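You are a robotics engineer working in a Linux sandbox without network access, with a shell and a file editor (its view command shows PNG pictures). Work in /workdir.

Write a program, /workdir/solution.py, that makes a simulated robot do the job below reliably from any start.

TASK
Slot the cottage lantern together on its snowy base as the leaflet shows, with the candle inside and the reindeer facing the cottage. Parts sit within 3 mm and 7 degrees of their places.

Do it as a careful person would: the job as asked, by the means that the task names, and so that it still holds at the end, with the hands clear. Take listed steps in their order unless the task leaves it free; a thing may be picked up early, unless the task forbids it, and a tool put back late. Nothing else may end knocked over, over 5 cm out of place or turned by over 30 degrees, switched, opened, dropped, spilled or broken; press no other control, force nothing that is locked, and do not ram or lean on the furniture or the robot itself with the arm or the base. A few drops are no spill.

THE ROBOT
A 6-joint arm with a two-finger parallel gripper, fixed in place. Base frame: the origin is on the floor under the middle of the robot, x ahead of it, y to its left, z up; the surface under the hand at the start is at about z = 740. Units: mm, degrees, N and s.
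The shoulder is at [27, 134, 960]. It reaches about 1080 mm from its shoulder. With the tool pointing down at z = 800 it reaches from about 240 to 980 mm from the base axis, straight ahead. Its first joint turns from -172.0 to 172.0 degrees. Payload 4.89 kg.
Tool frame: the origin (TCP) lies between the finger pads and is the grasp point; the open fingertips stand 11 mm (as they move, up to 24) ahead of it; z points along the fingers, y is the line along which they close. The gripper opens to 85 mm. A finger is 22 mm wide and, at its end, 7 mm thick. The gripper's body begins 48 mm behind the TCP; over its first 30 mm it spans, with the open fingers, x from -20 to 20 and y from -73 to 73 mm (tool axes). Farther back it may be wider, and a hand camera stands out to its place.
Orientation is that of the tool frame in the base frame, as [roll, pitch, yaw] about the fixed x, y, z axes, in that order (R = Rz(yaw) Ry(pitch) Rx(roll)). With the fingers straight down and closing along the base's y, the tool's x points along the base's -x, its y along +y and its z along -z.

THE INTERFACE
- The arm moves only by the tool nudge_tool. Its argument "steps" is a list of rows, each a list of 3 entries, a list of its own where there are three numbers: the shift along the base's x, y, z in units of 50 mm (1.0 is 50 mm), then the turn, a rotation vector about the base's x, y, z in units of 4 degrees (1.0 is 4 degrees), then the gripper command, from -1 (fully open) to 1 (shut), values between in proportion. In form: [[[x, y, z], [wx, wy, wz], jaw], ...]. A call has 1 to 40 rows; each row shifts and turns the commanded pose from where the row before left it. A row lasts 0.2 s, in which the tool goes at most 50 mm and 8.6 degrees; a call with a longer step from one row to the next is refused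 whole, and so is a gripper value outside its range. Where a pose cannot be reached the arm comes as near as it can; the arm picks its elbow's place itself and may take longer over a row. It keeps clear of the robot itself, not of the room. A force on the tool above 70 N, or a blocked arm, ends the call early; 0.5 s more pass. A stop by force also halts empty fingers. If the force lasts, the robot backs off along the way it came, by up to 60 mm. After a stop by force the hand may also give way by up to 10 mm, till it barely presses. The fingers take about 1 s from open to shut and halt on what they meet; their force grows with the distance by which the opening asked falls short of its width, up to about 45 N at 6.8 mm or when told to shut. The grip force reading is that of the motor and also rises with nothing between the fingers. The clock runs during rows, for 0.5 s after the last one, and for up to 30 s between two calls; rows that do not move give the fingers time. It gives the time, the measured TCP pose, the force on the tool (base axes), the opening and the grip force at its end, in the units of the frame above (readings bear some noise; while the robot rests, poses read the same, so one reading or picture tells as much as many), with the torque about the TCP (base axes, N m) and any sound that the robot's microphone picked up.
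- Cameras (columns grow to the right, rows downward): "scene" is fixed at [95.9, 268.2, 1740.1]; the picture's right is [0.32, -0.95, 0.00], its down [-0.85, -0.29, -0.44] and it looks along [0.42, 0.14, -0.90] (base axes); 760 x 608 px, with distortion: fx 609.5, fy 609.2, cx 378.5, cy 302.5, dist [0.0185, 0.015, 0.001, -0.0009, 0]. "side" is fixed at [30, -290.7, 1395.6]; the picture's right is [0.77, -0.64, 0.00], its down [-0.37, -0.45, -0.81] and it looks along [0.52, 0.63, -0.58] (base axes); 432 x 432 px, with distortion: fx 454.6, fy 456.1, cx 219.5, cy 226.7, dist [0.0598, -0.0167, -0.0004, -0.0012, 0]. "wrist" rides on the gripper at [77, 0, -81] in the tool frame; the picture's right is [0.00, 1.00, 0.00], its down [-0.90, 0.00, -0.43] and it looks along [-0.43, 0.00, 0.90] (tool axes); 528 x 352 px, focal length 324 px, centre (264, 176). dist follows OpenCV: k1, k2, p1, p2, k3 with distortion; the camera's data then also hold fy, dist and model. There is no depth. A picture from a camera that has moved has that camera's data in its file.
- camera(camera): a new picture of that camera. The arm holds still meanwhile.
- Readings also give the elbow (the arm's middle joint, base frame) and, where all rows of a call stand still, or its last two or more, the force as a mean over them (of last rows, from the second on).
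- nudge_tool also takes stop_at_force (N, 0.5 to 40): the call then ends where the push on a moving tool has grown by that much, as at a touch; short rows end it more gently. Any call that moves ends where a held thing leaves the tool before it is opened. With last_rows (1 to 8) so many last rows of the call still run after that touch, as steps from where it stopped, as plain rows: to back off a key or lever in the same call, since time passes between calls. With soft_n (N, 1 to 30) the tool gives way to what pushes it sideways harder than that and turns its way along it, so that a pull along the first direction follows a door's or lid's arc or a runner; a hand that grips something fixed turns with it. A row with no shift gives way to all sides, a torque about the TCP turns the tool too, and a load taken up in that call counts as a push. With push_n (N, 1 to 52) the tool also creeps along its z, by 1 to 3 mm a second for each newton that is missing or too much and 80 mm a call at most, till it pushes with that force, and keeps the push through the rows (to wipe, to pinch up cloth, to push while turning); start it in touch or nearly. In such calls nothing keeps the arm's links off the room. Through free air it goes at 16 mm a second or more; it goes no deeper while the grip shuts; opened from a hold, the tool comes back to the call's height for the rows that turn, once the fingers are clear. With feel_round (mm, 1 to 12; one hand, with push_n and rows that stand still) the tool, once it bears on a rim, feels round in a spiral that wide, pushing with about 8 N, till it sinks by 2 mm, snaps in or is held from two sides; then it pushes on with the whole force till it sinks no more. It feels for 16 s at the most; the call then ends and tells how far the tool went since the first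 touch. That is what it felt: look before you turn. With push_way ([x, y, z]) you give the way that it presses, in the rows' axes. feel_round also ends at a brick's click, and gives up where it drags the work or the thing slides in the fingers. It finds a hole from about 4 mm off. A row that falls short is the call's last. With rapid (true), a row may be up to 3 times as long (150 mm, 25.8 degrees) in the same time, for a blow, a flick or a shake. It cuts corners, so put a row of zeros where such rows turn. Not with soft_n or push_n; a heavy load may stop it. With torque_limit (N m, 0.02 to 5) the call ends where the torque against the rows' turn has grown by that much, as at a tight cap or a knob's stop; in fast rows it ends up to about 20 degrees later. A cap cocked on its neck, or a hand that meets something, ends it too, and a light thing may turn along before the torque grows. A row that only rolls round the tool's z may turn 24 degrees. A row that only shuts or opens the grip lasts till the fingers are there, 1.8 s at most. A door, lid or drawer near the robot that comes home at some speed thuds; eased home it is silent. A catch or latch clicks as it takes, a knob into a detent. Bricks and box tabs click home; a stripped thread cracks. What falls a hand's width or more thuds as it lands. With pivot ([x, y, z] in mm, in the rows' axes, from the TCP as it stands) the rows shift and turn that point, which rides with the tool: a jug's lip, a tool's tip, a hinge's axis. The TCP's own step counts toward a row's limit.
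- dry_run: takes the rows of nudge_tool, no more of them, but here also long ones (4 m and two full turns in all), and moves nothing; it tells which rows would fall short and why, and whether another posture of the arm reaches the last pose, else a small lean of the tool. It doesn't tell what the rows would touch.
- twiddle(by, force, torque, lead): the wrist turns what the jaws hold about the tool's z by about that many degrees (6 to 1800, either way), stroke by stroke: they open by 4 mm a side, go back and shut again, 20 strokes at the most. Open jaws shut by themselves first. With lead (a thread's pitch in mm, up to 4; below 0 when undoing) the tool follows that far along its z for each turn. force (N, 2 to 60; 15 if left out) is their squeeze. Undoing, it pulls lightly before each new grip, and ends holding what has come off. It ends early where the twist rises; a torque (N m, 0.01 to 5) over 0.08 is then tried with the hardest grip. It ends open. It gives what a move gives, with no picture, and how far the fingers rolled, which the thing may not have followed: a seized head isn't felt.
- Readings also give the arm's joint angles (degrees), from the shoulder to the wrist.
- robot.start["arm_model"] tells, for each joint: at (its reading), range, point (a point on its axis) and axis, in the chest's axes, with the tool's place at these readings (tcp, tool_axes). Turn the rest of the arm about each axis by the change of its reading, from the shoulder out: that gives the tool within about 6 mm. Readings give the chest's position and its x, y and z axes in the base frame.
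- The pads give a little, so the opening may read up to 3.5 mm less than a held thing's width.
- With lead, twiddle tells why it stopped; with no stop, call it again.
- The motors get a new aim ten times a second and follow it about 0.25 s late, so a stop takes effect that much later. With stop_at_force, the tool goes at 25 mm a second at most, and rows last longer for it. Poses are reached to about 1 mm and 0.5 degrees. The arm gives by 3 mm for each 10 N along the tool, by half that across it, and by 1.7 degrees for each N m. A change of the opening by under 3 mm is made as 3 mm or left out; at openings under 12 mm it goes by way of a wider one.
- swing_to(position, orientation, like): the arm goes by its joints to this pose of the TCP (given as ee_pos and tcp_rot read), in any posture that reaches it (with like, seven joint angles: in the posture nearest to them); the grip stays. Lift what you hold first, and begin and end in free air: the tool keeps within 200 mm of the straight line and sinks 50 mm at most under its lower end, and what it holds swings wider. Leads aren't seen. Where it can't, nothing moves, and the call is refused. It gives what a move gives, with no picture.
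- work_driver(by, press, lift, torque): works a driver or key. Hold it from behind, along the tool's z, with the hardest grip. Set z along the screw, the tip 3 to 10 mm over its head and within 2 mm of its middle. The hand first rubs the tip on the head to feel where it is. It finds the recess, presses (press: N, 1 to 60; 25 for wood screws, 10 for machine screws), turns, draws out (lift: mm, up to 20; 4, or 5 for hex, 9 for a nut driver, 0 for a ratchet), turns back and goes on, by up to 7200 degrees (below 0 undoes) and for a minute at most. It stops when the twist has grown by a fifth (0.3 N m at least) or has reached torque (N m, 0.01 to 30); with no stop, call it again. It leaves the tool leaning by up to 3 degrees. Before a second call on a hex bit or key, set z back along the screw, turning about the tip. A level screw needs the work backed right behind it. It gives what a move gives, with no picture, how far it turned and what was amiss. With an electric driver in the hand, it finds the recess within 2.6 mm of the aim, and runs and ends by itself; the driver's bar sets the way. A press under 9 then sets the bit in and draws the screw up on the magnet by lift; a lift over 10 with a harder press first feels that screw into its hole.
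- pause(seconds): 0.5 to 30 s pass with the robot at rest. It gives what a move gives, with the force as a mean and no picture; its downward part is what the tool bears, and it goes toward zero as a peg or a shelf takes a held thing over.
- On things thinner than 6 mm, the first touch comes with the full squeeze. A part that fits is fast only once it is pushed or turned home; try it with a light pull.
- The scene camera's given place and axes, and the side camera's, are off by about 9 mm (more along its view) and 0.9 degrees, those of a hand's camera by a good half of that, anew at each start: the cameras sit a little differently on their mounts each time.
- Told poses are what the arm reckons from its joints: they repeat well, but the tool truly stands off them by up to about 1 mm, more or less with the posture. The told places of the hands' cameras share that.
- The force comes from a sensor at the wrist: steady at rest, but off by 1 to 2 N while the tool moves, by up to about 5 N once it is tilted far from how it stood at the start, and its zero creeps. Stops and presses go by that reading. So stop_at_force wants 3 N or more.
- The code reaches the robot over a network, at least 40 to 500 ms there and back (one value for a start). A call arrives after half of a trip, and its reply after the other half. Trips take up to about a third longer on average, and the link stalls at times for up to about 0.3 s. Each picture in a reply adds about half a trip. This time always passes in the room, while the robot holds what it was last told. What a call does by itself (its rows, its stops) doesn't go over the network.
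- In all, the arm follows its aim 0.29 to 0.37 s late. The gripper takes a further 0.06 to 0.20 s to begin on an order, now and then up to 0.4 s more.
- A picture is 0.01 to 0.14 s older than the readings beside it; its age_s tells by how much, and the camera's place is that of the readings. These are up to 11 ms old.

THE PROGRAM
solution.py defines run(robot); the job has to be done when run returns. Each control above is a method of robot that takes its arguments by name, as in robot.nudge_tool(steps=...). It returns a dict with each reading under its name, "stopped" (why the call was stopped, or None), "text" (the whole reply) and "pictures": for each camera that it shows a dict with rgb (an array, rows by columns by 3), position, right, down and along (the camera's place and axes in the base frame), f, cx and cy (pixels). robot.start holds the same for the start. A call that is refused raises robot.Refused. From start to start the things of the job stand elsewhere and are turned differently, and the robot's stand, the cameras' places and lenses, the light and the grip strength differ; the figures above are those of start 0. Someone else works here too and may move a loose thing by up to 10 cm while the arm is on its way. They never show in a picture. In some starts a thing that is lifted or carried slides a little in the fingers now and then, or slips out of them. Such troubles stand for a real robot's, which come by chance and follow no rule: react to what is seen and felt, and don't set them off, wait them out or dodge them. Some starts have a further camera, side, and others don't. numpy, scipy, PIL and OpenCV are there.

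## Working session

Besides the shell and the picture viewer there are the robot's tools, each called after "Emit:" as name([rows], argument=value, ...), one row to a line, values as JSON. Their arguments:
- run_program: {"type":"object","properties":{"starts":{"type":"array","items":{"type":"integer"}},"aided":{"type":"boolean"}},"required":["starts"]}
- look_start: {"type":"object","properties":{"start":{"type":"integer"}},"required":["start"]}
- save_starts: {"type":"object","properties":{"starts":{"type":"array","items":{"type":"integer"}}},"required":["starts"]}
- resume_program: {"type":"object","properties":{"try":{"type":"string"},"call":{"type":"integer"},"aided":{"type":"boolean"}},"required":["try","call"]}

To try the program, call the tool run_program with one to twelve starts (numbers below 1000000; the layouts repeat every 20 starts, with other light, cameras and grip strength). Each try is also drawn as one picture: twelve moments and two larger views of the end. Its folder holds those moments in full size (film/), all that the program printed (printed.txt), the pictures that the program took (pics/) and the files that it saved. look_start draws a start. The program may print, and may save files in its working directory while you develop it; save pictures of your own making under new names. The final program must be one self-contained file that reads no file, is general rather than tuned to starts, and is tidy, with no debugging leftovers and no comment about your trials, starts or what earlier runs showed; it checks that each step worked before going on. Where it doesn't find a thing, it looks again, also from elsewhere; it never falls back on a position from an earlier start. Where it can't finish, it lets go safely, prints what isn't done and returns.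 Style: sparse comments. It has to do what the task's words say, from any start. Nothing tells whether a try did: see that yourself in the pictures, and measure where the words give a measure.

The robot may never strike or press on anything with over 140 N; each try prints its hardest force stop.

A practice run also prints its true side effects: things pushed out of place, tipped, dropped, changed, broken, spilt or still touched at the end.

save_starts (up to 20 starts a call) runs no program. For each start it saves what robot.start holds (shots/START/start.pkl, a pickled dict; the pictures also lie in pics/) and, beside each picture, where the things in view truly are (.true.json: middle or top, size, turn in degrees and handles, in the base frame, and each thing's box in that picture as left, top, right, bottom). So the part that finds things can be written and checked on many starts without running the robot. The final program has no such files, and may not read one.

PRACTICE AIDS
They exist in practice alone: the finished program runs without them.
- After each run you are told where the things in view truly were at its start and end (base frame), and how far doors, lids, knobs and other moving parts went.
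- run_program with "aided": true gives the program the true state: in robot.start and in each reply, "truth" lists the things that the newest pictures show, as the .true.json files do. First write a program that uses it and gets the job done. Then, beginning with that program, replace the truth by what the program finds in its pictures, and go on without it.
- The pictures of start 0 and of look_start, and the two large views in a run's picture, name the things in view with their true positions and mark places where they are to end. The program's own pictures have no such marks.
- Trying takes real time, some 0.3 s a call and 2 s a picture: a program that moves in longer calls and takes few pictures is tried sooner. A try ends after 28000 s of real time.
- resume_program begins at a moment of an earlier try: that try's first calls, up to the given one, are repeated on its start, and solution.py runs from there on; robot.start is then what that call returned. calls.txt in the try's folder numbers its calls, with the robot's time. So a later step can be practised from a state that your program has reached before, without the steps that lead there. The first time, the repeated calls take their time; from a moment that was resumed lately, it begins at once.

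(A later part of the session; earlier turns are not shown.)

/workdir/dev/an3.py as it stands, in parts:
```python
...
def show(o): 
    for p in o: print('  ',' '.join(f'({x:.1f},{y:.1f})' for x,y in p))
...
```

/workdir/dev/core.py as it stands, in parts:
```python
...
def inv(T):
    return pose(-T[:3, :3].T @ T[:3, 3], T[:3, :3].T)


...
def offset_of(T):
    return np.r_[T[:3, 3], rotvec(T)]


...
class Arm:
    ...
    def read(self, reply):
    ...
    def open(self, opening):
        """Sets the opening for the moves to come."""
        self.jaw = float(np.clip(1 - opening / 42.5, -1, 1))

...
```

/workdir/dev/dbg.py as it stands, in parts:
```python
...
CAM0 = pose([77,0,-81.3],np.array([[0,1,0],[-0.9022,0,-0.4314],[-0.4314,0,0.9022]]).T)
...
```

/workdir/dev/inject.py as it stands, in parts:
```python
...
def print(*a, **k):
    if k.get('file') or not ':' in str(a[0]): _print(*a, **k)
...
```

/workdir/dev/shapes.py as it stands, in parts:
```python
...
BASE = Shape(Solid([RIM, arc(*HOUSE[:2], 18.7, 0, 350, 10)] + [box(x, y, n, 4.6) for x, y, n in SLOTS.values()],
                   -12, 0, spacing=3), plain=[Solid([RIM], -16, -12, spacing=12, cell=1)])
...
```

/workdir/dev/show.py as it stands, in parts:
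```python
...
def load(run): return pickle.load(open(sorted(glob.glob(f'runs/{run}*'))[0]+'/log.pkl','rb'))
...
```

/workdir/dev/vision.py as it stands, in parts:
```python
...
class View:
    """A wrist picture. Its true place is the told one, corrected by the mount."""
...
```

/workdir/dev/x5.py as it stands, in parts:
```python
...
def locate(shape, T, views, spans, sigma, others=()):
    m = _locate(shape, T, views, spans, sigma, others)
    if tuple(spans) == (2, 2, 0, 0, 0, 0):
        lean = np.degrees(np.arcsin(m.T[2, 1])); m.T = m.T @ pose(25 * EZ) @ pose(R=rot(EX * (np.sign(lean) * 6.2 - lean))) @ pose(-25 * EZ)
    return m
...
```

```bash
cd /workdir/dev; cat parts.py core.py
```

```text
# ---------------------------------------------------------------- the kit

HALF_TURN = pose(R=rot(EZ * 180))


class Thing:
    def __init__(self, name, shape):
        self.name, self.shape, self.T = name, shape, None

    @property
    def centre(self):
        return apply(self.T, self.shape.middle)


def lift_of(tool):
    """The steepest way up that runs between the pads."""
    return unit(EZ - tool[2, 1] * tool[:3, 1])


class Grip:
    """G: the tool's pose in the part's frame. A pinch holds a plate's edges with the pads' corners."""

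    def __init__(self, G, width, cost=0.0, pinch=False):
        self.G, self.width, self.cost, self.pinch = G, width, cost, pinch
        self.opening = min(width + (7 if pinch else 12), 85)

    def way(self, tool):
        """The way along which the open hand comes and goes."""
        return -tool[:3, 2] if self.pinch else lift_of(tool)


def grips(width, spots, leans=(0, 15, -15, 30, -30, 45, -45), turn=0, flipped=0, cost=0):
    """Grips that close along the part's y (turn 90: its x), with a spot (x, z) 12 mm behind the fingertips."""
    found = []
    for rank, (x, z) in enumerate(spots):
        for lean in leans:
            R = rot(EY * lean) @ DOWN
            G = pose(R=rot(EZ * turn)) @ pose((x, 0, z) - (linkage(width)[1] - 12) * R[:, 2], R)
            found += [Grip(G, width, cost + rank / 2), Grip(G @ HALF_TURN, width, cost + rank / 2 + flipped)]
    return found


def face_grips(shape, frame=np.eye(4)):
    """Grips on a plate's faces from all round, where the pads find enough to hold."""
    shape, pad, found = shape.moved(inv(frame)), [(x, 0, z) for x in (-8, 0, 8) for z in (0, 7, 14, 21)], []
    for lean in range(0, 360, 15):
        out = rot(EY * lean) @ EZ
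        for aside in (0, 18, -18, 34, -34):
            line = shape.middle + aside * np.cross(EY, out)
            near = shape.points[np.abs((shape.points - line) @ np.cross(EY, out)) < 11]
            for inset in (32, 20, 8) if len(near) else ():
                spot = line + out * (((near - line) @ out).max() - inset)
                found += grips(4, [spot[::2]], [lean], cost=(32 - inset) / 6 + abs(aside) / 6)
    return [Grip(frame @ g.G, 4, g.cost) for g in found if (shape.distance(inv(g.G), pad) < 0).sum() > 3]


def pinches(spans, up=EZ, frame=np.eye(4)):
    """Grips across a lying plate, at each (width, x, z); most lean toward its side that is to be up."""
    found = []
    for rank, (width, x, z) in enumerate(spans):
        for face, slant, depth in itertools.product((EY, -EY), (60, 40, 30, 0, -25, -50), (1.2, 5)):
            c, s = heading(slant)[:2]
            across, along = c * up - s * face, -c * face - s * up
            corner = np.array([x, 0, z]) - depth * face + (slant and (depth + 1) / np.tan(np.radians(2 * slant))) * up
            G = frame @ pose(corner - 11 * np.sign(slant) * across - linkage(width)[1] * along,
                             np.array([across, np.cross(along, across), along]).T)
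            found += [Grip(G @ S, width, 2 * rank + abs(slant) / 8 + 5 - depth, True) for S in (np.eye(4), HALF_TURN)]
    return found


def both_ways(spans):
    """Pinches from a plate's top to its foot, leaning to either end."""
    return [g for side in (1, -1) for g in pinches([(width, side * x, z) for width, x, z in spans], side * EX)]


def sheet_grips():
    """Grips on a roof's sheet. On its back it lies aslant, so the pinches from that side are skewed."""
    found = face_grips(DORMER_ROOF, pose(-2 * EZ, rot(EX * 90)))
    for side, (skew, width) in itertools.product((90, -90), ((0, 80), (22, 75.7), (-22, 75.7))):
        frame = pose(-2 * EZ, rot(EY * skew)) @ pose(40 * abs(heading(skew)[1]) * EZ, rot(EX * side))
        found += [g for g in pinches([(width, 0, 6), (width, 0, 30)], EZ, frame) if not skew or g.G[2, 2] > 0]
    return found


class Part(Thing):
    """place: where it belongs on the base. depth: the length of its way in. snag: the lowest height at which it
    can be caught on that way. holds: the grips that it is put in with. spares: further ones to pick it up with.
    turns: those about z that leave it alike. rack: its board and its place there."""

    def __init__(self, name, shape, place, depth, snag, holds, spares=(), turns=(0, 180), rack=None):
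        super().__init__(name, shape)
        self.place, self.depth, self.snag, self.rack = place, depth, snag, rack
        self.holds, self.spares = holds, holds + list(spares) + (face_grips(shape) if rack else [])
        self.turns = [pose(R=rot(EZ * a)) for a in turns]
        self.is_roof = shape in (DORMER_ROOF, CHIMNEY_ROOF)
        self.placed = False

    def alike(self):
        """The poses that look like its own; for a lying candle, those with a level y."""
        if self.shape is not CANDLE or tilt_of(self.T) < 45:
            return [self.T @ S for S in self.turns]
        z = self.T[:3, 2]
        return [pose(self.T[:3, 3], np.array([np.cross(y, z), y, z]).T) for y in unit(np.cross([EZ, -EZ], z))]

    def is_near(self, T, S):
        return np.linalg.norm(apply(T - S, self.shape.middle)) < 35 and np.linalg.norm(rotvec(T @ inv(S))) < 50

    def righted(self):
        """Its pose without the lean that makes a plate bind in a slot."""
        if not self.rack or abs(self.T[2, 1]) > 0.14:
            return self.T
        P = apply(self.T, self.shape.points)
        foot, R = P[P[:, 2] < P[:, 2].min() + TAB].mean(0), rot(swing_of(unit(self.T[:3, 1] * [1, 1, 0]), self.T[:3, 1]))
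        return pose(foot - R @ foot, R) @ self.T

    def attitudes(self):
        """The ways in which it can be left, the handiest first, and whether it needs a slot for that."""
        upright, on_end, on_side = [np.eye(3)], [rot(EY * 90), rot(EY * -90)], [rot(EX * 90), rot(EX * -90)]
        if self.is_roof:
            aslant, on_back = [rot(28 * heading(a)) for a in range(0, 360, 90)], [rot(EY * 207)]
            return [(upright, False), (aslant, False), (on_side, True), (on_back, False)]
        if self.rack:
            return [(upright, True), (on_end, True), (on_side, False), (upright + on_end, False)]
        return [(upright, False), (on_end, False)]

    def slack(self):
        """How far (mm, degrees) a fit may move it."""
        if tilt_of(self.T) < 4 and not self.is_roof:
            return (5, 5, 0.5, 1, 0.5, 0.1 if self.shape is CANDLE else 5)
        return (5, 5, 5, 6, 6, 0.1 if self.shape is CANDLE else 6)


def on_base(x, y, yaw=0):
    return pose((x, y, 0), rot(EZ * yaw))


def on_gables(yaw):
    R = rot(EZ * yaw) @ rot(EY * PITCH)
    return pose(HOUSE + RIDGE * EZ + R @ (41, 0, 4), R)


def kit(walls, garden):
    """The parts in the leaflet's order."""
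    slot = {name: on_base(x, y) for name, (x, y, _) in SLOTS.items()}
    left, right = (on_base(HOUSE[0] + x, HOUSE[1], 90) for x in (-38, 38))
    candle = grips(36, [(0, 28), (2, 31), (3, 34)], (0, 15, 30, 45, 50, 55, 60))
    gable = TAB, 8.5, grips(4, [(0, 48), (0, 58), (0, 68)]), pinches([(56.4, 0, 78), (68.4, 0, 64), (40, 0, -7)])
    wall = 59, 25, grips(4, [(0, 35), (0, 42)]), both_ways([(58.6, x, 29.3) for x in (8, 22, -8, -24)])
    boughs = pinches([(46, 0, 30), (34, 0, 55), (56, 0, 3)])
    deer = pinches([(31, 0.9, 21), (40, 0, 2)]) + both_ways([(46.2, 0, 12.1)])
    fence = (TAB, 8.5, grips(47, [(0, 18), (0, 21)], (15, -15, 30, -30), 90),
             pinches([(47, 0, 20), (47, 0, 8)]) + both_ways([(40.3, 0, 9.2)]))
    sheet = sheet_grips()
    dormer = grips(24, [(1, 14), (1, 16), (1, 18)], (-20, -10, -30, 0, -40), flipped=30)
    chimney = grips(18, [(-12, 18), (-15, 22)], (-20, -10, -30, 0, -40), flipped=30)
    return [
        Part("candle", CANDLE, pose(HOUSE - 12 * EZ), 12, 8.5, candle, grips(36, [(0, 17)], (75, 90, 105)), range(0, 360, 30)),
        Part("door gable", DOOR_GABLE, slot["door"], *gable, rack=(walls, (65, 82, 0))),
        Part("window gable", WINDOW_GABLE, slot["window"], *gable, rack=(walls, (-65, 82, 0))),
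        Part("left wall", WALL, left, *wall, rack=(walls, (65, 30, -12))),
        Part("right wall", WALL, right, *wall, rack=(walls, (-65, 30, -12))),
        Part("dormer roof", DORMER_ROOF, on_gables(180), 7, 4.5, dormer, sheet, turns=(0,)),
        Part("chimney roof", CHIMNEY_ROOF, on_gables(0), 7, 4.5, chimney, sheet, turns=(0,)),
        Part("tabbed fir half", TABBED_FIR, slot["fir"], TAB, 8.5, grips(4, [(0, 30), (0, 46)]), boughs,
             rack=(garden, (-88, 70, 0))),
        Part("pointed fir half", POINTED_FIR, slot["fir"] @ on_base(0, 0, 90), 76, 30,
             grips(4, [(18, 30), (20, 40), (18, 54)], (0, 15, 30, 45)), boughs, rack=(garden, (0, 70, -12))),
        Part("reindeer", REINDEER, slot["deer"], TAB, 8.5, grips(4, [(-6, 22), (-3, 32)]), deer,
             (0,), (garden, (87.5, 70, 0))),
        Part("left fence", FENCE, slot["left"], *fence, rack=(garden, (-50, 0, 0))),
        Part("right fence", FENCE, slot["right"], *fence, rack=(garden, (50, 0, 0)))]
import contextlib
import copy
import functools
import itertools

import numpy as np
import cv2
from scipy import ndimage, optimize
from scipy.spatial.transform import Rotation

EX, EY, EZ = np.eye(3)
DOWN = np.diag([-1.0, 1.0, -1.0])


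# ---------------------------------------------------------------- geometry

def unit(v):
    v = np.asarray(v, float)
    return v / np.linalg.norm(v, axis=-1, keepdims=True)


def rot(w):
    """Rotation matrix of a rotation vector in degrees."""
    return cv2.Rodrigues(np.radians(np.asarray(w, float)))[0]


def rotvec(R):
    return np.degrees(Rotation.from_matrix(R[:3, :3]).as_rotvec())


def pose(p=(0, 0, 0), R=np.eye(3)):
    T = np.eye(4)
    T[:3, :3], T[:3, 3] = R, p
    return T


def inv(T):
    return pose(-T[:3, :3].T @ T[:3, 3], T[:3, :3].T)


def apply(T, P):
    return np.asarray(P, float) @ T[:3, :3].T + T[:3, 3]


def shifted(T, d):
    return pose(T[:3, 3] + d, T[:3, :3])


def twist(x):
    return pose(x[:3], rot(x[3:6]))


def offset_of(T):
    return np.r_[T[:3, 3], rotvec(T)]


def heading(a):
    return np.array([np.cos(np.radians(a)), np.sin(np.radians(a)), 0.0])


def bearing(p):
    return np.degrees(np.arctan2(p[1], p[0]))


def yaw_of(T):
    return bearing(T[:3, 0])


def tilt_of(T):
    return np.degrees(np.arccos(min(abs(T[2, 2]), 1)))


def wrap(a):
    return (a + 180.0) % 360.0 - 180.0


def swing_of(z, start=-EZ):
    """Shortest rotation vector from start to the direction z."""
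    axis = np.cross(start, z)
    s = np.linalg.norm(axis)
    return axis / max(s, 1e-9) * np.degrees(np.arctan2(s, start @ z))


# ---------------------------------------------------------------- the arm

class Kinematics:
    def __init__(self, start):
        m = start["arm_model"]
        self.joints = [i for i, a in enumerate(m["axis"]) if np.linalg.norm(a) > 0.5]
        chest = pose(start["chest position"], np.array(start["chest axes"], float).T)
        self.zero = np.array(m["at"], float)[self.joints]
        self.range = np.array(m["range"], float)[self.joints]
        self.points = apply(chest, np.array(m["point"], float)[self.joints])
        self.axes = unit(np.array(m["axis"], float)[self.joints]) @ chest[:3, :3].T
        self.tool = chest @ pose(m["tcp"], np.array(m["tool_axes"], float).T)

    def forward(self, q):
        T, points, axes = np.eye(4), [], []
        for p, a, d in zip(self.points, self.axes, q - self.zero):
            points.append(apply(T, p))
            axes.append(T[:3, :3] @ a)
            R = rot(a * d)
            T = T @ pose(p - R @ p, R)
        return T @ self.tool, np.array(points), np.array(axes)

    def solve(self, goal):
        """Joint angles for a tool pose in the elbow-up posture, or None."""
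        q = self.zero.copy()
        q[0] += wrap(bearing(goal[:3, 3] - self.points[0]) - bearing(self.tool[:3, 3] - self.points[0]))
        q[5] += wrap(q[0] - self.zero[0] - spin_of(goal) + spin_of(self.tool))
        for _ in range(40):
            T, points, axes = self.forward(q)
            e = np.r_[goal[:3, 3] - T[:3, 3], 4 * rotvec(goal[:3, :3] @ T[:3, :3].T)]
            if np.abs(e).max() < 0.3:
                q[5] = wrap(q[5])
                return q
            J = np.r_[np.radians(np.cross(axes, T[:3, 3] - points)).T, 4 * axes.T]
            step = np.linalg.solve(J.T @ J + 0.02 * np.eye(6), J.T @ e)
            q = q + step * min(1.0, 20.0 / np.abs(step).max())
            q[2] = max(q[2], 3.0)
        return None

    def reaches(self, goal):
        q = self.solve(goal)
        return q is not None and q[2] > 14

    def margin(self, q):
        """Degrees by which a posture stays inside the limits and off the singular ones."""
        return min((q - self.range[:, 0]).min() - 4, (self.range[:, 1] - q).min() - 4, q[2] - 18, q[4] - 25, 155 - q[4])


def spin_of(T):
    return yaw_of(rot(-swing_of(T[:3, 2])) @ T[:3, :3] @ DOWN)


class Trouble(Exception):
    """A step didn't work."""


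def nearest_on(poses, T):
    """Where the aim rests after a stop: on its path, unless the hand is far from that."""
    between = [pose(a[:3, 3] + k * (b - a)[:3, 3], b[:3, :3]) for a, b in zip(poses, poses[1:]) for k in np.arange(0, 1.1, 0.1)]
    best = min(between, key=lambda S: np.linalg.norm((S - T)[:3, 3]))
    return best if np.abs(offset_of(inv(best) @ T)).max() < 1.5 else T.copy()


class Arm:
    """least: while something is held, the opening below which it is gone."""

    def __init__(self, robot):
        self.robot = robot
        self.kin = Kinematics(robot.start)
        self.jaw, self.least = -1.0, None
        self.read(robot.start)
        self.aim = self.T.copy()

    def read(self, reply):
        self.reply = reply
        R = Rotation.from_euler("xyz", reply["tcp_rot"], degrees=True).as_matrix()
        self.T = pose(reply["ee_pos"], R)
        self.q = np.array(reply["joint angles"], float)[self.kin.joints]
        self.force = np.array(reply["force"], float)
        self.width = float(reply["width"])
        self.stopped = reply["stopped"]
        if self.least and (self.width < self.least or "left the tool" in (self.stopped or "")):
            self.least, self.aim = None, self.T.copy()
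            raise Trouble("it slipped out of the fingers")

    def path(self, start, goals, step, turn):
        """Poses along straight legs; the hand spins the way that its last joint allows."""
        poses, q = [start], self.q
        for goal in goals:
            T = poses[-1]
            spin = wrap(spin_of(goal) - spin_of(T))
            end = self.kin.solve(goal) if abs(spin) > 3 else None
            if end is not None:
                needed = (end[0] - q[0]) - (end[5] - q[5])
                spin += 360 * round((needed - spin) / 360)
                q = end
            s0, s1 = swing_of(T[:3, 2]), swing_of(goal[:3, 2])
            shift = goal[:3, 3] - T[:3, 3]
            n = int(np.ceil(max(1, np.linalg.norm(shift) / step, (abs(spin) + np.linalg.norm(s1 - s0)) / turn)))
            poses += [pose(T[:3, 3] + k * shift, rot(s0 + k * (s1 - s0)) @ rot(EZ * (spin_of(T) + k * spin)) @ DOWN)
                      for k in np.arange(1, n + 1) / n]
        return poses

    def rows(self, poses):
        return [[((b - a)[:3, 3] / 50).tolist(), (rotvec(b @ inv(a)) / 4).tolist(), self.jaw] for a, b in zip(poses, poses[1:])]

    def meets_itself(self, *goals):
        return "robot's body" in self.robot.dry_run(steps=self.rows(self.path(self.aim, goals, 100, 25))[:40])["text"]

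    def move(self, *goals, step=40.0, turn=8.0, rest=0, **options):
        """Goes through the goals; False if something stopped the arm."""
        poses = self.path(self.aim, goals, step, turn) + [goals[-1]] * rest
        rows = self.rows(poses)
        for i in range(0, len(rows), 40):
            self.read(self.robot.nudge_tool(steps=rows[i:i + 40], **options))
            if self.stopped:
                self.aim = nearest_on(poses[i:i + 41], self.T)
                return False
        self.aim = goals[-1].copy()
        return True

    def reach(self, *goals, **options):
        """A move in free air that also takes out the drift between the aim and the hand."""
        goal = goals[-1]
        for legs in (goals, [goal], [goal]):
            if not self.move(*legs, rest=1, **options):
                return False
            shift, turn = self.T[:3, 3] - goal[:3, 3], rotvec(self.T @ inv(goal))
            if np.abs(shift).max() < 0.8 and np.abs(turn).max() < 0.45:
                return True
            self.aim = self.T.copy()
        return np.abs(shift).max() < 2.5

    def open(self, opening):
        """Sets the opening for the moves to come."""
        self.jaw = float(np.clip(1 - opening / 42.5, -1, 1))

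    def grip(self, opening):
        self.open(opening)
        self.read(self.robot.nudge_tool(steps=[[[0, 0, 0], [0, 0, 0], self.jaw]]))
        return self.width
```

```bash
cd /workdir/dev; cat vision.py; cat dbg.py; cat resume.py; cat show.py; cat lg.sh; cat env.py
```

```text
# ---------------------------------------------------------------- seeing

def edge_field(rgb, blur):
    """Edge direction as a doubled angle, scaled by a soft measure of the contrast."""
    img = cv2.GaussianBlur(rgb, (0, 0), 0.7)
    gx, gy = (cv2.Sobel(img, cv2.CV_32F, dx, 1 - dx, scale=1 / 8) for dx in (1, 0))
    z = np.dstack([(gx * gx - gy * gy).mean(2), (2 * gx * gy).mean(2)])
    size = np.linalg.norm(z, axis=2, keepdims=True) + 1e-6
    return cv2.GaussianBlur(z / size * np.minimum(1, np.sqrt(np.sqrt(size) / 25)) * size / (size + 3), (0, 0), blur)


def sample(img, uv):
    uv = uv.astype(np.float32)
    return cv2.remap(img, uv[..., 0], uv[..., 1], cv2.INTER_LINEAR, borderMode=cv2.BORDER_CONSTANT)


def place_of(picture):
    u, _, v = np.linalg.svd(np.array([picture["right"], picture["down"], picture["along"]], float).T)
    return pose(picture["position"], u @ v)


class View:
    """A wrist picture. Its true place is the told one, corrected by the mount."""

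    def __init__(self, picture, lens, opening, mount):
        self.told, self.mount = place_of(picture), mount
        self.tool = self.told @ inv(lens)
        self.rgb = np.ascontiguousarray(picture["rgb"][..., :3], np.float32)
        self.light = (self.rgb / 255) ** 2.2
        self.size = np.array(self.rgb.shape[1::-1])
        self.f, self.centre = picture["f"], np.array([picture["cx"], picture["cy"]]) - 0.5
        self.hand = hand_shape(int(np.clip(round(opening), 0, 85)))
        self.fields = {}

    @property
    def cam(self):
        return self.told @ self.mount

    def project(self, P):
        Q = apply(inv(self.cam), P)
        return Q[..., :2] / np.maximum(Q[..., 2:], 1) * self.f + self.centre

    def field(self, blur):
        if blur not in self.fields:
            self.fields[blur] = edge_field(self.rgb, blur)
        return self.fields[blur]

    def mask(self, outlines, margin=0):
        """The pixels inside the hulls of these sets of points, grown or shrunk by a margin."""
        mask = np.zeros(self.size[::-1], np.uint8)
        for P in outlines:
            ahead = P[apply(inv(self.cam), P)[:, 2] > 5]
            if len(ahead) > 2:
                cv2.fillConvexPoly(mask, cv2.convexHull(np.round(self.project(ahead)).astype(np.int32)), 1)
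        grow = cv2.dilate if margin > 0 else cv2.erode
        return grow(mask, np.ones((2 * abs(margin) + 1,) * 2, np.uint8)) > 0

    def covered(self, things, margin=4):
        """The pixels taken up by these things and by the hand."""
        return self.mask([apply(T, s.corners()) for shape, T in things for s in shape.bulk]
                         + [apply(self.tool, s.corners()) for s in self.hand.solids], margin)

    def sees(self, P, others):
        uv = self.project(P)
        ok = ((uv > 3) & (uv < self.size - 4)).all(1)
        ok[ok] = unhidden(self.cam[:3, 3], P[ok], list(others) + [(self.hand, self.tool)])
        return ok

    def edges(self, shape, T, others):
        """The shape's edge points that show, with their normals in the picture."""
        e = shape.shown(apply(inv(T), self.cam[:3, 3]))
        e = e[self.sees(apply(T, e[:, :3]), others)]
        e = e[np.unique(np.round(self.project(apply(T, e[:, :3])) / 1.5) @ [1, 1000], return_index=True)[1]]
        along = self.project(apply(T, e[:, :3] + 0.2 * e[:, 3:6])) - self.project(apply(T, e[:, :3]))
        return e[:, :3], unit(along[:, ::-1] * [1, -1])

    def nearest_edge(self, uv, normals, reach):
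        """For each point, the place of the likeliest edge along its normal, and whether there is one."""
        s = np.arange(-reach - 2, reach + 2.1, 0.5)
        line = uv[:, None] + s[None, :, None] * normals[:, None]
        side = (normals[:, ::-1] * [1, -1])[:, None]
        profile = sum(sample(self.light, np.clip(line + k * side, 0, self.size - 1)) for k in (-1, 0, 1)) / 3
        slope = ndimage.gaussian_filter1d(profile, 1.0, axis=1, order=1) * 2
        g = np.sqrt((slope ** 2).mean(2))
        a, b, c = g[:, :-2], g[:, 1:-1], g[:, 2:]
        s, contrast = s[1:-1], 116 * b / (profile[:, 1:-1].mean(2) + 0.002) ** 0.545
        worth = np.sqrt(contrast) * np.exp(-0.5 * (s / reach) ** 2) * ((b > a) & (b >= c) & (contrast > 3) & (np.abs(s) <= reach))
        i, rows = worth.argmax(1), np.arange(len(uv))
        a, b, c = a[rows, i], b[rows, i], c[rows, i]
        offset = s[i] + 0.25 * np.clip((a - c) / np.minimum(a - 2 * b + c, -1e-9), -1, 1)
        return uv + offset[:, None] * normals, worth[rows, i] > 0

    def slopes(self, T, P, normals):
        """Pixels along the normals for each mm and degree that the shape, or the camera, moves."""
        M = inv(self.cam) @ T
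        Q = apply(M, P)
        g = self.f / Q[:, 2:] * np.c_[normals, -(normals * Q[:, :2]).sum(1) / Q[:, 2]]
        h = g @ M[:3, :3]
        return np.c_[h, np.radians(np.cross(P, h))], -np.c_[g, np.radians(np.cross(Q, g))]


class Match:
    def __init__(self, T, share=0.0, count=0):
        self.T, self.share, self.count = T, share, count
        self.worth = (share - 0.5) * np.sqrt(count)


def fit(shape, T, views, sigma, others=(), reaches=(3, 2, 1.5, 1.5), prior=None):
    """Draws a pose onto the edges in the pictures. sigma: how far (mm, degrees) it may leave the prior."""
    prior, stiff = T if prior is None else prior, 1 / np.array(sigma, float) ** 2
    for reach in reaches:
        pairs = []
        for view in views:
            P, n = view.edges(shape, T, others)
            if len(P):
                pairs.append((view, P, n) + view.nearest_edge(view.project(apply(T, P)), n, reach))
        if not pairs:
            return Match(T)
        for _ in range(3):
            H, b, near = np.diag(stiff), -stiff * offset_of(inv(prior) @ T), []
            for view, P, n, q, found in pairs:
                r = ((q - view.project(apply(T, P))) * n).sum(1)
                J, w = view.slopes(T, P, n)[0], found / (1 + (3 * r / reach) ** 2)
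                H, b = H + J.T @ (J * w[:, None]), b + J.T @ (w * r)
                near.append(found & (np.abs(r) < 0.6 * reach))
            T = T @ twist(np.linalg.solve(H, b))
    near = np.concatenate(near)
    return Match(T, near.mean(), len(near))


def hunt(shape, T, view, spans, others=(), keep=3):
    """The best poses on a grid round T; spans (mm, degrees) are in the shape's own axes."""
    P, n = view.edges(shape, T, others)
    if len(P) < 8:
        return [T]
    pick = np.unique(np.linspace(0, len(P) - 1, 250).astype(int))
    P, n = P[pick], n[pick]
    pixels = np.sqrt((view.slopes(T, P, n)[0] ** 2).mean(0)) * np.array(spans, float)
    blur = 1.0
    while np.prod(2 * np.ceil(pixels / blur / 1.2) + 1) > 12000:
        blur *= 1.5
    axes = [np.linspace(-s, s, 2 * int(k) + 1) for s, k in zip(spans, np.ceil(pixels / blur / 1.2))]
    shifts, turns = (np.stack(np.meshgrid(*a, indexing="ij"), -1).reshape(-1, 3) for a in (axes[:3], axes[3:]))
    wanted = np.c_[n[:, 0] ** 2 - n[:, 1] ** 2, 2 * n[:, 0] * n[:, 1]]
    scores = np.array([(sample(view.field(blur), view.project(apply(T, P @ rot(w).T + shifts[:, None]))) * wanted).sum(2).mean(1)
                       for w in turns]).reshape([len(a) for a in axes[3:] + axes[:3]])
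    peaks = np.flatnonzero(scores == ndimage.maximum_filter(scores, 3, mode="nearest"))
    peaks = peaks[np.argsort(-scores.ravel()[peaks])[:keep]]
    return [T @ pose(shifts[i % len(shifts)], rot(turns[i // len(shifts)])) for i in peaks]


def locate(shape, T, views, spans, sigma, others=()):
    """A search on a grid in the last picture and along the first one's line of sight, then a fit in all of them."""
    ray = unit(apply(T, shape.middle) - views[0].cam[:3, 3])
    starts = hunt(shape, T, views[-1], spans, others) + [shifted(T, d * ray) for d in range(-10, 11, 2) if views[1:] or not d]
    return max((fit(shape, S, views, sigma, others, prior=T) for S in starts), key=lambda m: m.share)


def follow(shape, T, views, spans, sigma, others):
    """A fit where the thing was last, unless it plainly fits better nearby."""
    near, far = fit(shape, T, views, sigma, others), locate(shape, T, views, spans, sigma, others)
    return far if far.share > near.share + 0.1 else near


def calibrate(matches, views, mount):
    """Finds how the camera sits on its mount, from pictures of the base. Gives the base's pose."""
    own = [inv(v.cam) @ fit(BASE, m.T, [v], [50] * 6).T for v, m in zip(views, matches)]
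    corners = np.c_[box(0, 0, 150, 100), np.zeros(4)]
    level = pose(matches[0].T[:3, 3], rot(EZ * yaw_of(matches[0].T)))

    def base_at(x):
        return level @ pose(x[6:9], rot(EZ * x[9]))

    def misfit(x):
        base = apply(base_at(x), corners)
        seen = [apply(v.told @ twist(x[:6]) @ o, corners) - base for v, o in zip(views, own)]
        return np.r_[np.ravel(seen) / 0.2, x[:6] / [5, 5, 5, 0.5, 0.5, 0.5]]

    x = optimize.least_squares(misfit, np.zeros(10), loss="soft_l1").x
    mount[:] = twist(x[:6])
    return base_at(x)
import pickle, time, sys
np.set_printoptions(precision=1, suppress=True, linewidth=200)
LOG = []
CAM0 = pose([77,0,-81.3],np.array([[0,1,0],[-0.9022,0,-0.4314],[-0.4314,0,0.9022]]).T)
OUT = open('log.txt', 'w') if __name__ != '__main__' else None
def say(*a, **k): print(*a, flush=True, file=OUT, **k)
def record(job, reply, view):
    pic = dict(reply['pictures']['wrist']); f = sys._getframe(2); names = []
    while f and len(names) < 6: names.append(f.f_code.co_name); f = f.f_back
    tag = [n for n in names if not n.startswith(('watch', '<'))][0]
    LOG.append(dict(tag=tag, pic=pic, T=view.tool.copy(), lens=job.lens.copy(), armT=job.arm.T.copy(), width=job.arm.width, truth=reply.get('truth'), mount=job.mount.copy(), table=job.scene.table,
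                    things={t.name: None if t.T is None else t.T.copy() for t in job.scene.things}, placed=[p.name for p in job.scene.parts if p.placed], held=job.held if job.load else None,
                    load=job.load.name if job.load else None, G=job.grip.G if job.load else None, clock=job.arm.reply['clock']))
    say('#%d %.0fs' % (len(LOG) - 1, reply.get('clock') or job.arm.reply['clock']), end=' ')
def err(part):
    n = part.name; key = n.split()[-1] if 'roof' not in n and 'gable' not in n and 'fir' not in n else n
    tr = sorted([t for t in LOG[-1]['truth'] or [] if key in t['name']], key=lambda t: np.linalg.norm(t['centre'] - part.centre))
    return ('err', part.centre - tr[0]['centre'], tr[0]['tilt']) if tr else ''
def finish(job):
    pickle.dump(LOG, open('log.pkl', 'wb'))
    print('placed', sum(p.placed for p in job.scene.parts), 'clock', round(job.arm.reply['clock']))
# resume.py RUN PIC 'part,part' [extra code]  -> dev/x5.py ; prints the call number
exec(open('/workdir/dev/show.py').read())
run,i,names=sys.argv[1],int(sys.argv[2]),sys.argv[3].split(',')
l=load(run)[i]
calls=[x.split() for x in open(glob.glob(f'runs/{run}*')[0]+'/calls.txt') if 'camera' in x]
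print('call',calls[i])
st=dict(things={k:None if v is None else v.tolist() for k,v in l['things'].items()},placed=l['placed'],mount=l['mount'].tolist(),lens=l['lens'].tolist(),table=float(l['table']))
open('dev/x5.py','w').write(f'''
ST = {st!r}
_init = Scout.__init__
def init(self, robot):
    if 'arm_model' not in robot.start: robot.start.update(MODEL)
    _init(self, robot)
MODEL = { {k:np.array(v).tolist() if k!='arm_model' else {a:np.array(b).tolist() for a,b in v.items()} for k,v in pickle.load(open(f"shots/{int(run.split('start')[1])%20}/start.pkl",'rb')).items() if k in ('arm_model','chest position','chest axes')} !r}
Scout.__init__ = init
def build(self):
    sc = self.scene; self.mount[:] = ST['mount']; self.lens = np.array(ST['lens']); self.pictures = 50; sc.table = ST['table']; self.calibrated = True
    for t in sc.things: t.T = None if ST['things'][t.name] is None else np.array(ST['things'][t.name])
    for p in sc.parts: p.placed = p.name in ST['placed']
    sc.top = type('t', (), dict(outline=np.array([[290, -420], [1080, 860]])))
    sc.top = Table(self.survey(), sc.table)
    for p in sc.parts:
        if p.name in {names!r}: say('\\n' + p.name); self.install(p)
Builder.build = build
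'''+(sys.argv[4] if len(sys.argv)>4 else '')+'\n')
exec(open('/workdir/dev/env.py').read())
SH={t.name:t.shape for t in Scene(None).things}
def load(run): return pickle.load(open(sorted(glob.glob(f'runs/{run}*'))[0]+'/log.pkl','rb'))
def vw(l): return View(l['pic'],l.get('lens',CAM0),l['width'],l['mount'])
def items(l,names=None):
    d=dict(l['things'])
    if l['load']: d[l['load']]=l['T']@l['held']
    return [(SH[n],T) for n,T in d.items() if T is not None and (names is None or n in names)]
def raw(l,scale=1,gamma=0.7): return cv2.resize((255*(l['pic']['rgb'][::-1,::-1,:3]/255)**gamma).astype(np.uint8),None,fx=scale,fy=scale,interpolation=cv2.INTER_CUBIC)
if __name__=='__main__' and len(sys.argv)>2 and sys.argv[0].endswith('show.py'):
    L=load(sys.argv[1]); idx=eval(sys.argv[2]); mode=sys.argv[3] if len(sys.argv)>3 else 'raw'
    cols=2 if len(idx)<=6 else 3; sc=1.5 if cols==2 else 1
    grid([raw(L[i],sc) if mode=='raw' else cv2.resize(draw(vw(L[i]),items(L[i])),None,fx=sc/2,fy=sc/2,interpolation=cv2.INTER_AREA) for i in idx],cols,labels=[f"{i} {L[i]['tag']}" for i in idx])
def builder(l,s=0):
    class R: start=pickle.load(open(f'shots/{s}/start.pkl','rb'))
    j=Builder(R); j.scene.table=l['table']; j.mount[:]=l['mount']
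    for t in j.scene.things: t.T=l['things'][t.name]
    for p in j.scene.parts: p.placed=p.name in l['placed']
    j.scene.top=type('t',(),dict(outline=np.array([[290,-420],[1080,860]])))
    j.P={p.name:p for p in j.scene.parts}
    return j
# lg.sh RUN 'part regex'
awk -v p="$2" '/^[a-z]+( [a-z]+)*$/{on=($0 ~ p)} on' runs/$1*/log.txt | grep -v '  rack\|base guess\|  close\|  base \| board [0-9]\|  alone\|  load' | sed -E 's/(#[0-9]+) [0-9]+s/\1/g; s/array//g; s/  +/ /g' | cut -c1-${3:-170}
import os,sys,glob,time,json
sys.path.insert(0,'/workdir/dev')
from grid import grid
for _f in ['core','shapes','vision','finding','parts','scene','job','dbg']:
    if os.path.exists(f'/workdir/dev/{_f}.py'): exec(compile(open(f'/workdir/dev/{_f}.py').read(),_f+'.py','exec'))
def draw(view,items,others=(),scale=2,crop=None,colors=None,gamma=0.7):
    im=cv2.resize((255*(view.rgb/255)**gamma).astype(np.uint8),None,fx=scale,fy=scale,interpolation=cv2.INTER_CUBIC); allp=[]
    for k,(sh,T) in enumerate(items):
        P,n=view.edges(sh,T,list(others)+[it for it in items if it[1] is not T])
        if not len(P): continue
        uv=view.project(apply(T,P)); q,ok=view.nearest_edge(uv,n,1.5); good=ok&(np.linalg.norm(q-uv,axis=1)<0.9); allp.append(uv)
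        for p,g in zip((uv+.5)*scale-.5,good): cv2.circle(im,(int(round(p[0])),int(round(p[1]))),1 if scale>2 else 0 if scale<2 else 1,(0,255,0) if g else (0,80,255),-1)
    if crop and allp:
        c=((np.vstack(allp).min(0)+np.vstack(allp).max(0))/2*scale).astype(int); w,h=crop
        x=int(np.clip(c[0]-w//2,0,im.shape[1]-w)); y=int(np.clip(c[1]-h//2,0,im.shape[0]-h)); im=im[y:y+h,x:x+w]
    return np.ascontiguousarray(im[::-1,::-1])
```

```bash
cd /workdir; head -c 2500 runs/025_start71/log.txt; echo; cat > /tmp/cal.py <<'E'
exec(open('/workdir/dev/show.py').read())
import glob
for d in sorted(glob.glob('runs/02[2-5]_start*/log.pkl')):
    L=pickle.load(open(d,'rb'))
    idx=[i for i,l in enumerate(L) if l['tag']=='calibrate'][:5]
    if len(idx)<5: continue
    mount=np.eye(4)
    views=[View(L[i]['pic'],L[i].get('lens',CAM0),L[i]['width'],mount) for i in idx]
    T=L[idx[0]]['things']['base']
    t=time.time()
    a=[locate(BASE,T,[v],(10,10,10,0,0,3),[20]*6) for v in views]
    print(d[5:16],[round(m.share,2) for m in a],'maxoff',np.abs([offset_of(inv(T)@m.T) for m in a]).max(0),'mount',offset_of(L[-1]['mount']),round(time.time()-t,1))
E
OMP_NUM_THREADS=1 python3 /tmp/cal.py
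```

```text
#0 4s #1 7s #2 10s #3 13s #4 15s #5 19s #6 22s base guess [529.4 323.5 737.6   0.2  -0.6 -22.6] 16.0
#7 30s   close 0.99 400
#8 32s #9 36s #10 41s #11 46s #12 51s cal [np.float64(1.0), np.float64(0.5), np.float64(0.99), np.float64(0.98), np.float64(0.67)]
#13 58s #14 61s #15 64s #16 66s #17 69s #18 72s #19 75s base guess [529.1 323.7 737.3   0.6  -1.  -22.5] 15.1
#20 83s   close 0.98 400
#21 85s #22 89s #23 93s #24 97s #25 102s cal [np.float64(1.0), np.float64(0.51), np.float64(0.99), np.float64(0.99), np.float64(0.68)]
#26 109s #27 112s #28 115s #29 119s #30 122s #31 125s #32 129s base guess [528.9 323.3 738.5   0.8  -1.1 -22.2] 16.9
#33 137s   close 0.98 400
#34 140s #35 146s #36 149s #37 155s #38 158s cal [np.float64(1.0), np.float64(0.53), np.float64(0.99), np.float64(0.99), np.float64(0.69)]

025_start62 [np.float64(0.99), np.float64(1.0), np.float64(1.0), np.float64(1.0), np.float64(1.0)] maxoff [2.2 2.7 0.7 0.7 0.6 0.2] mount [-0.2 -1.8  1.2 -0.2  0.4  0.5] 1.0
025_start63 [np.float64(1.0), np.float64(1.0), np.float64(1.0), np.float64(1.0), np.float64(1.0)] maxoff [3.6 3.4 0.4 0.3 0.4 0.1] mount [-1.5 -1.   0.6  0.  -0.2  0.7] 0.9
025_start64 [np.float64(1.0), np.float64(1.0), np.float64(1.0), np.float64(1.0), np.float64(1.0)] maxoff [3.1 2.9 0.9 0.3 0.1 0.1] mount [-0.7 -3.4  2.8  0.   0.2 -0.1] 0.8
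025_start65 [np.float64(0.99), np.float64(0.74), np.float64(1.0), np.float64(0.98), np.float64(0.79)] maxoff [11.  11.9  4.6  1.3  0.3  0.9] mount [-6.8 -3.3 -5.6  0.6  0.2  0.3] 0.9
025_start66 [np.float64(1.0), np.float64(1.0), np.float64(0.99), np.float64(1.0), np.float64(1.0)] maxoff [1.1 1.3 0.6 0.4 0.3 0. ] mount [ 0.1 -0.5 -0.2 -0.3  0.1 -0.2] 0.9
025_start68 [np.float64(1.0), np.float64(1.0), np.float64(1.0), np.float64(1.0), np.float64(1.0)] maxoff [2.7 2.6 1.1 0.1 0.1 0. ] mount [-0.2 -4.2  2.6 -0.1  0.1 -0.1] 0.9
025_start69 [np.float64(1.0), np.float64(1.0), np.float64(0.99), np.float64(1.0), np.float64(0.99)] maxoff [2.8 2.2 0.9 0.9 0.7 0.3] mount [ 2.2  3.5 -2.   0.2 -0.6 -0.2] 0.8
025_start70 [np.float64(0.99), np.float64(1.0), np.float64(0.98), np.float64(1.0), np.float64(0.99)] maxoff [6.7 6.1 0.9 0.3 0.5 0.1] mount [ 4.5 -0.7 -4.   0.2 -0.2 -0. ] 0.9
025_start71 [np.float64(1.0), np.float64(0.5), np.float64(0.99), np.float64(0.98), np.float64(0.67)] maxoff [11.3 11.2 11.1  2.6  0.8  0.3] mount [0. 0. 0. 0. 0. 0.] 0.8
025_start72 [np.float64(1.0), np.float64(0.97), np.float64(0.99), np.float64(0.99), np.float64(0.96)] maxoff [5.3 5.5 0.9 0.3 0.3 0.1] mount [  3.    0.8 -10.1  -0.1  -0.2  -0. ] 0.9
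025_start74 [np.float64(0.98), np.float64(0.99), np.float64(0.99), np.float64(0.99), np.float64(0.98)] maxoff [7.4 7.3 2.  0.2 0.2 0. ] mount [-3.3  5.5 -0.4  0.1 -0.  -0.2] 0.8
025_start77 [np.float64(1.0), np.float64(1.0), np.float64(0.99), np.float64(0.99), np.float64(1.0)] maxoff [8.  7.3 0.7 0.7 0.5 0.2] mount [-4.9  0.3 -1.4 -0.3 -0.1 -0.5] 0.8
```

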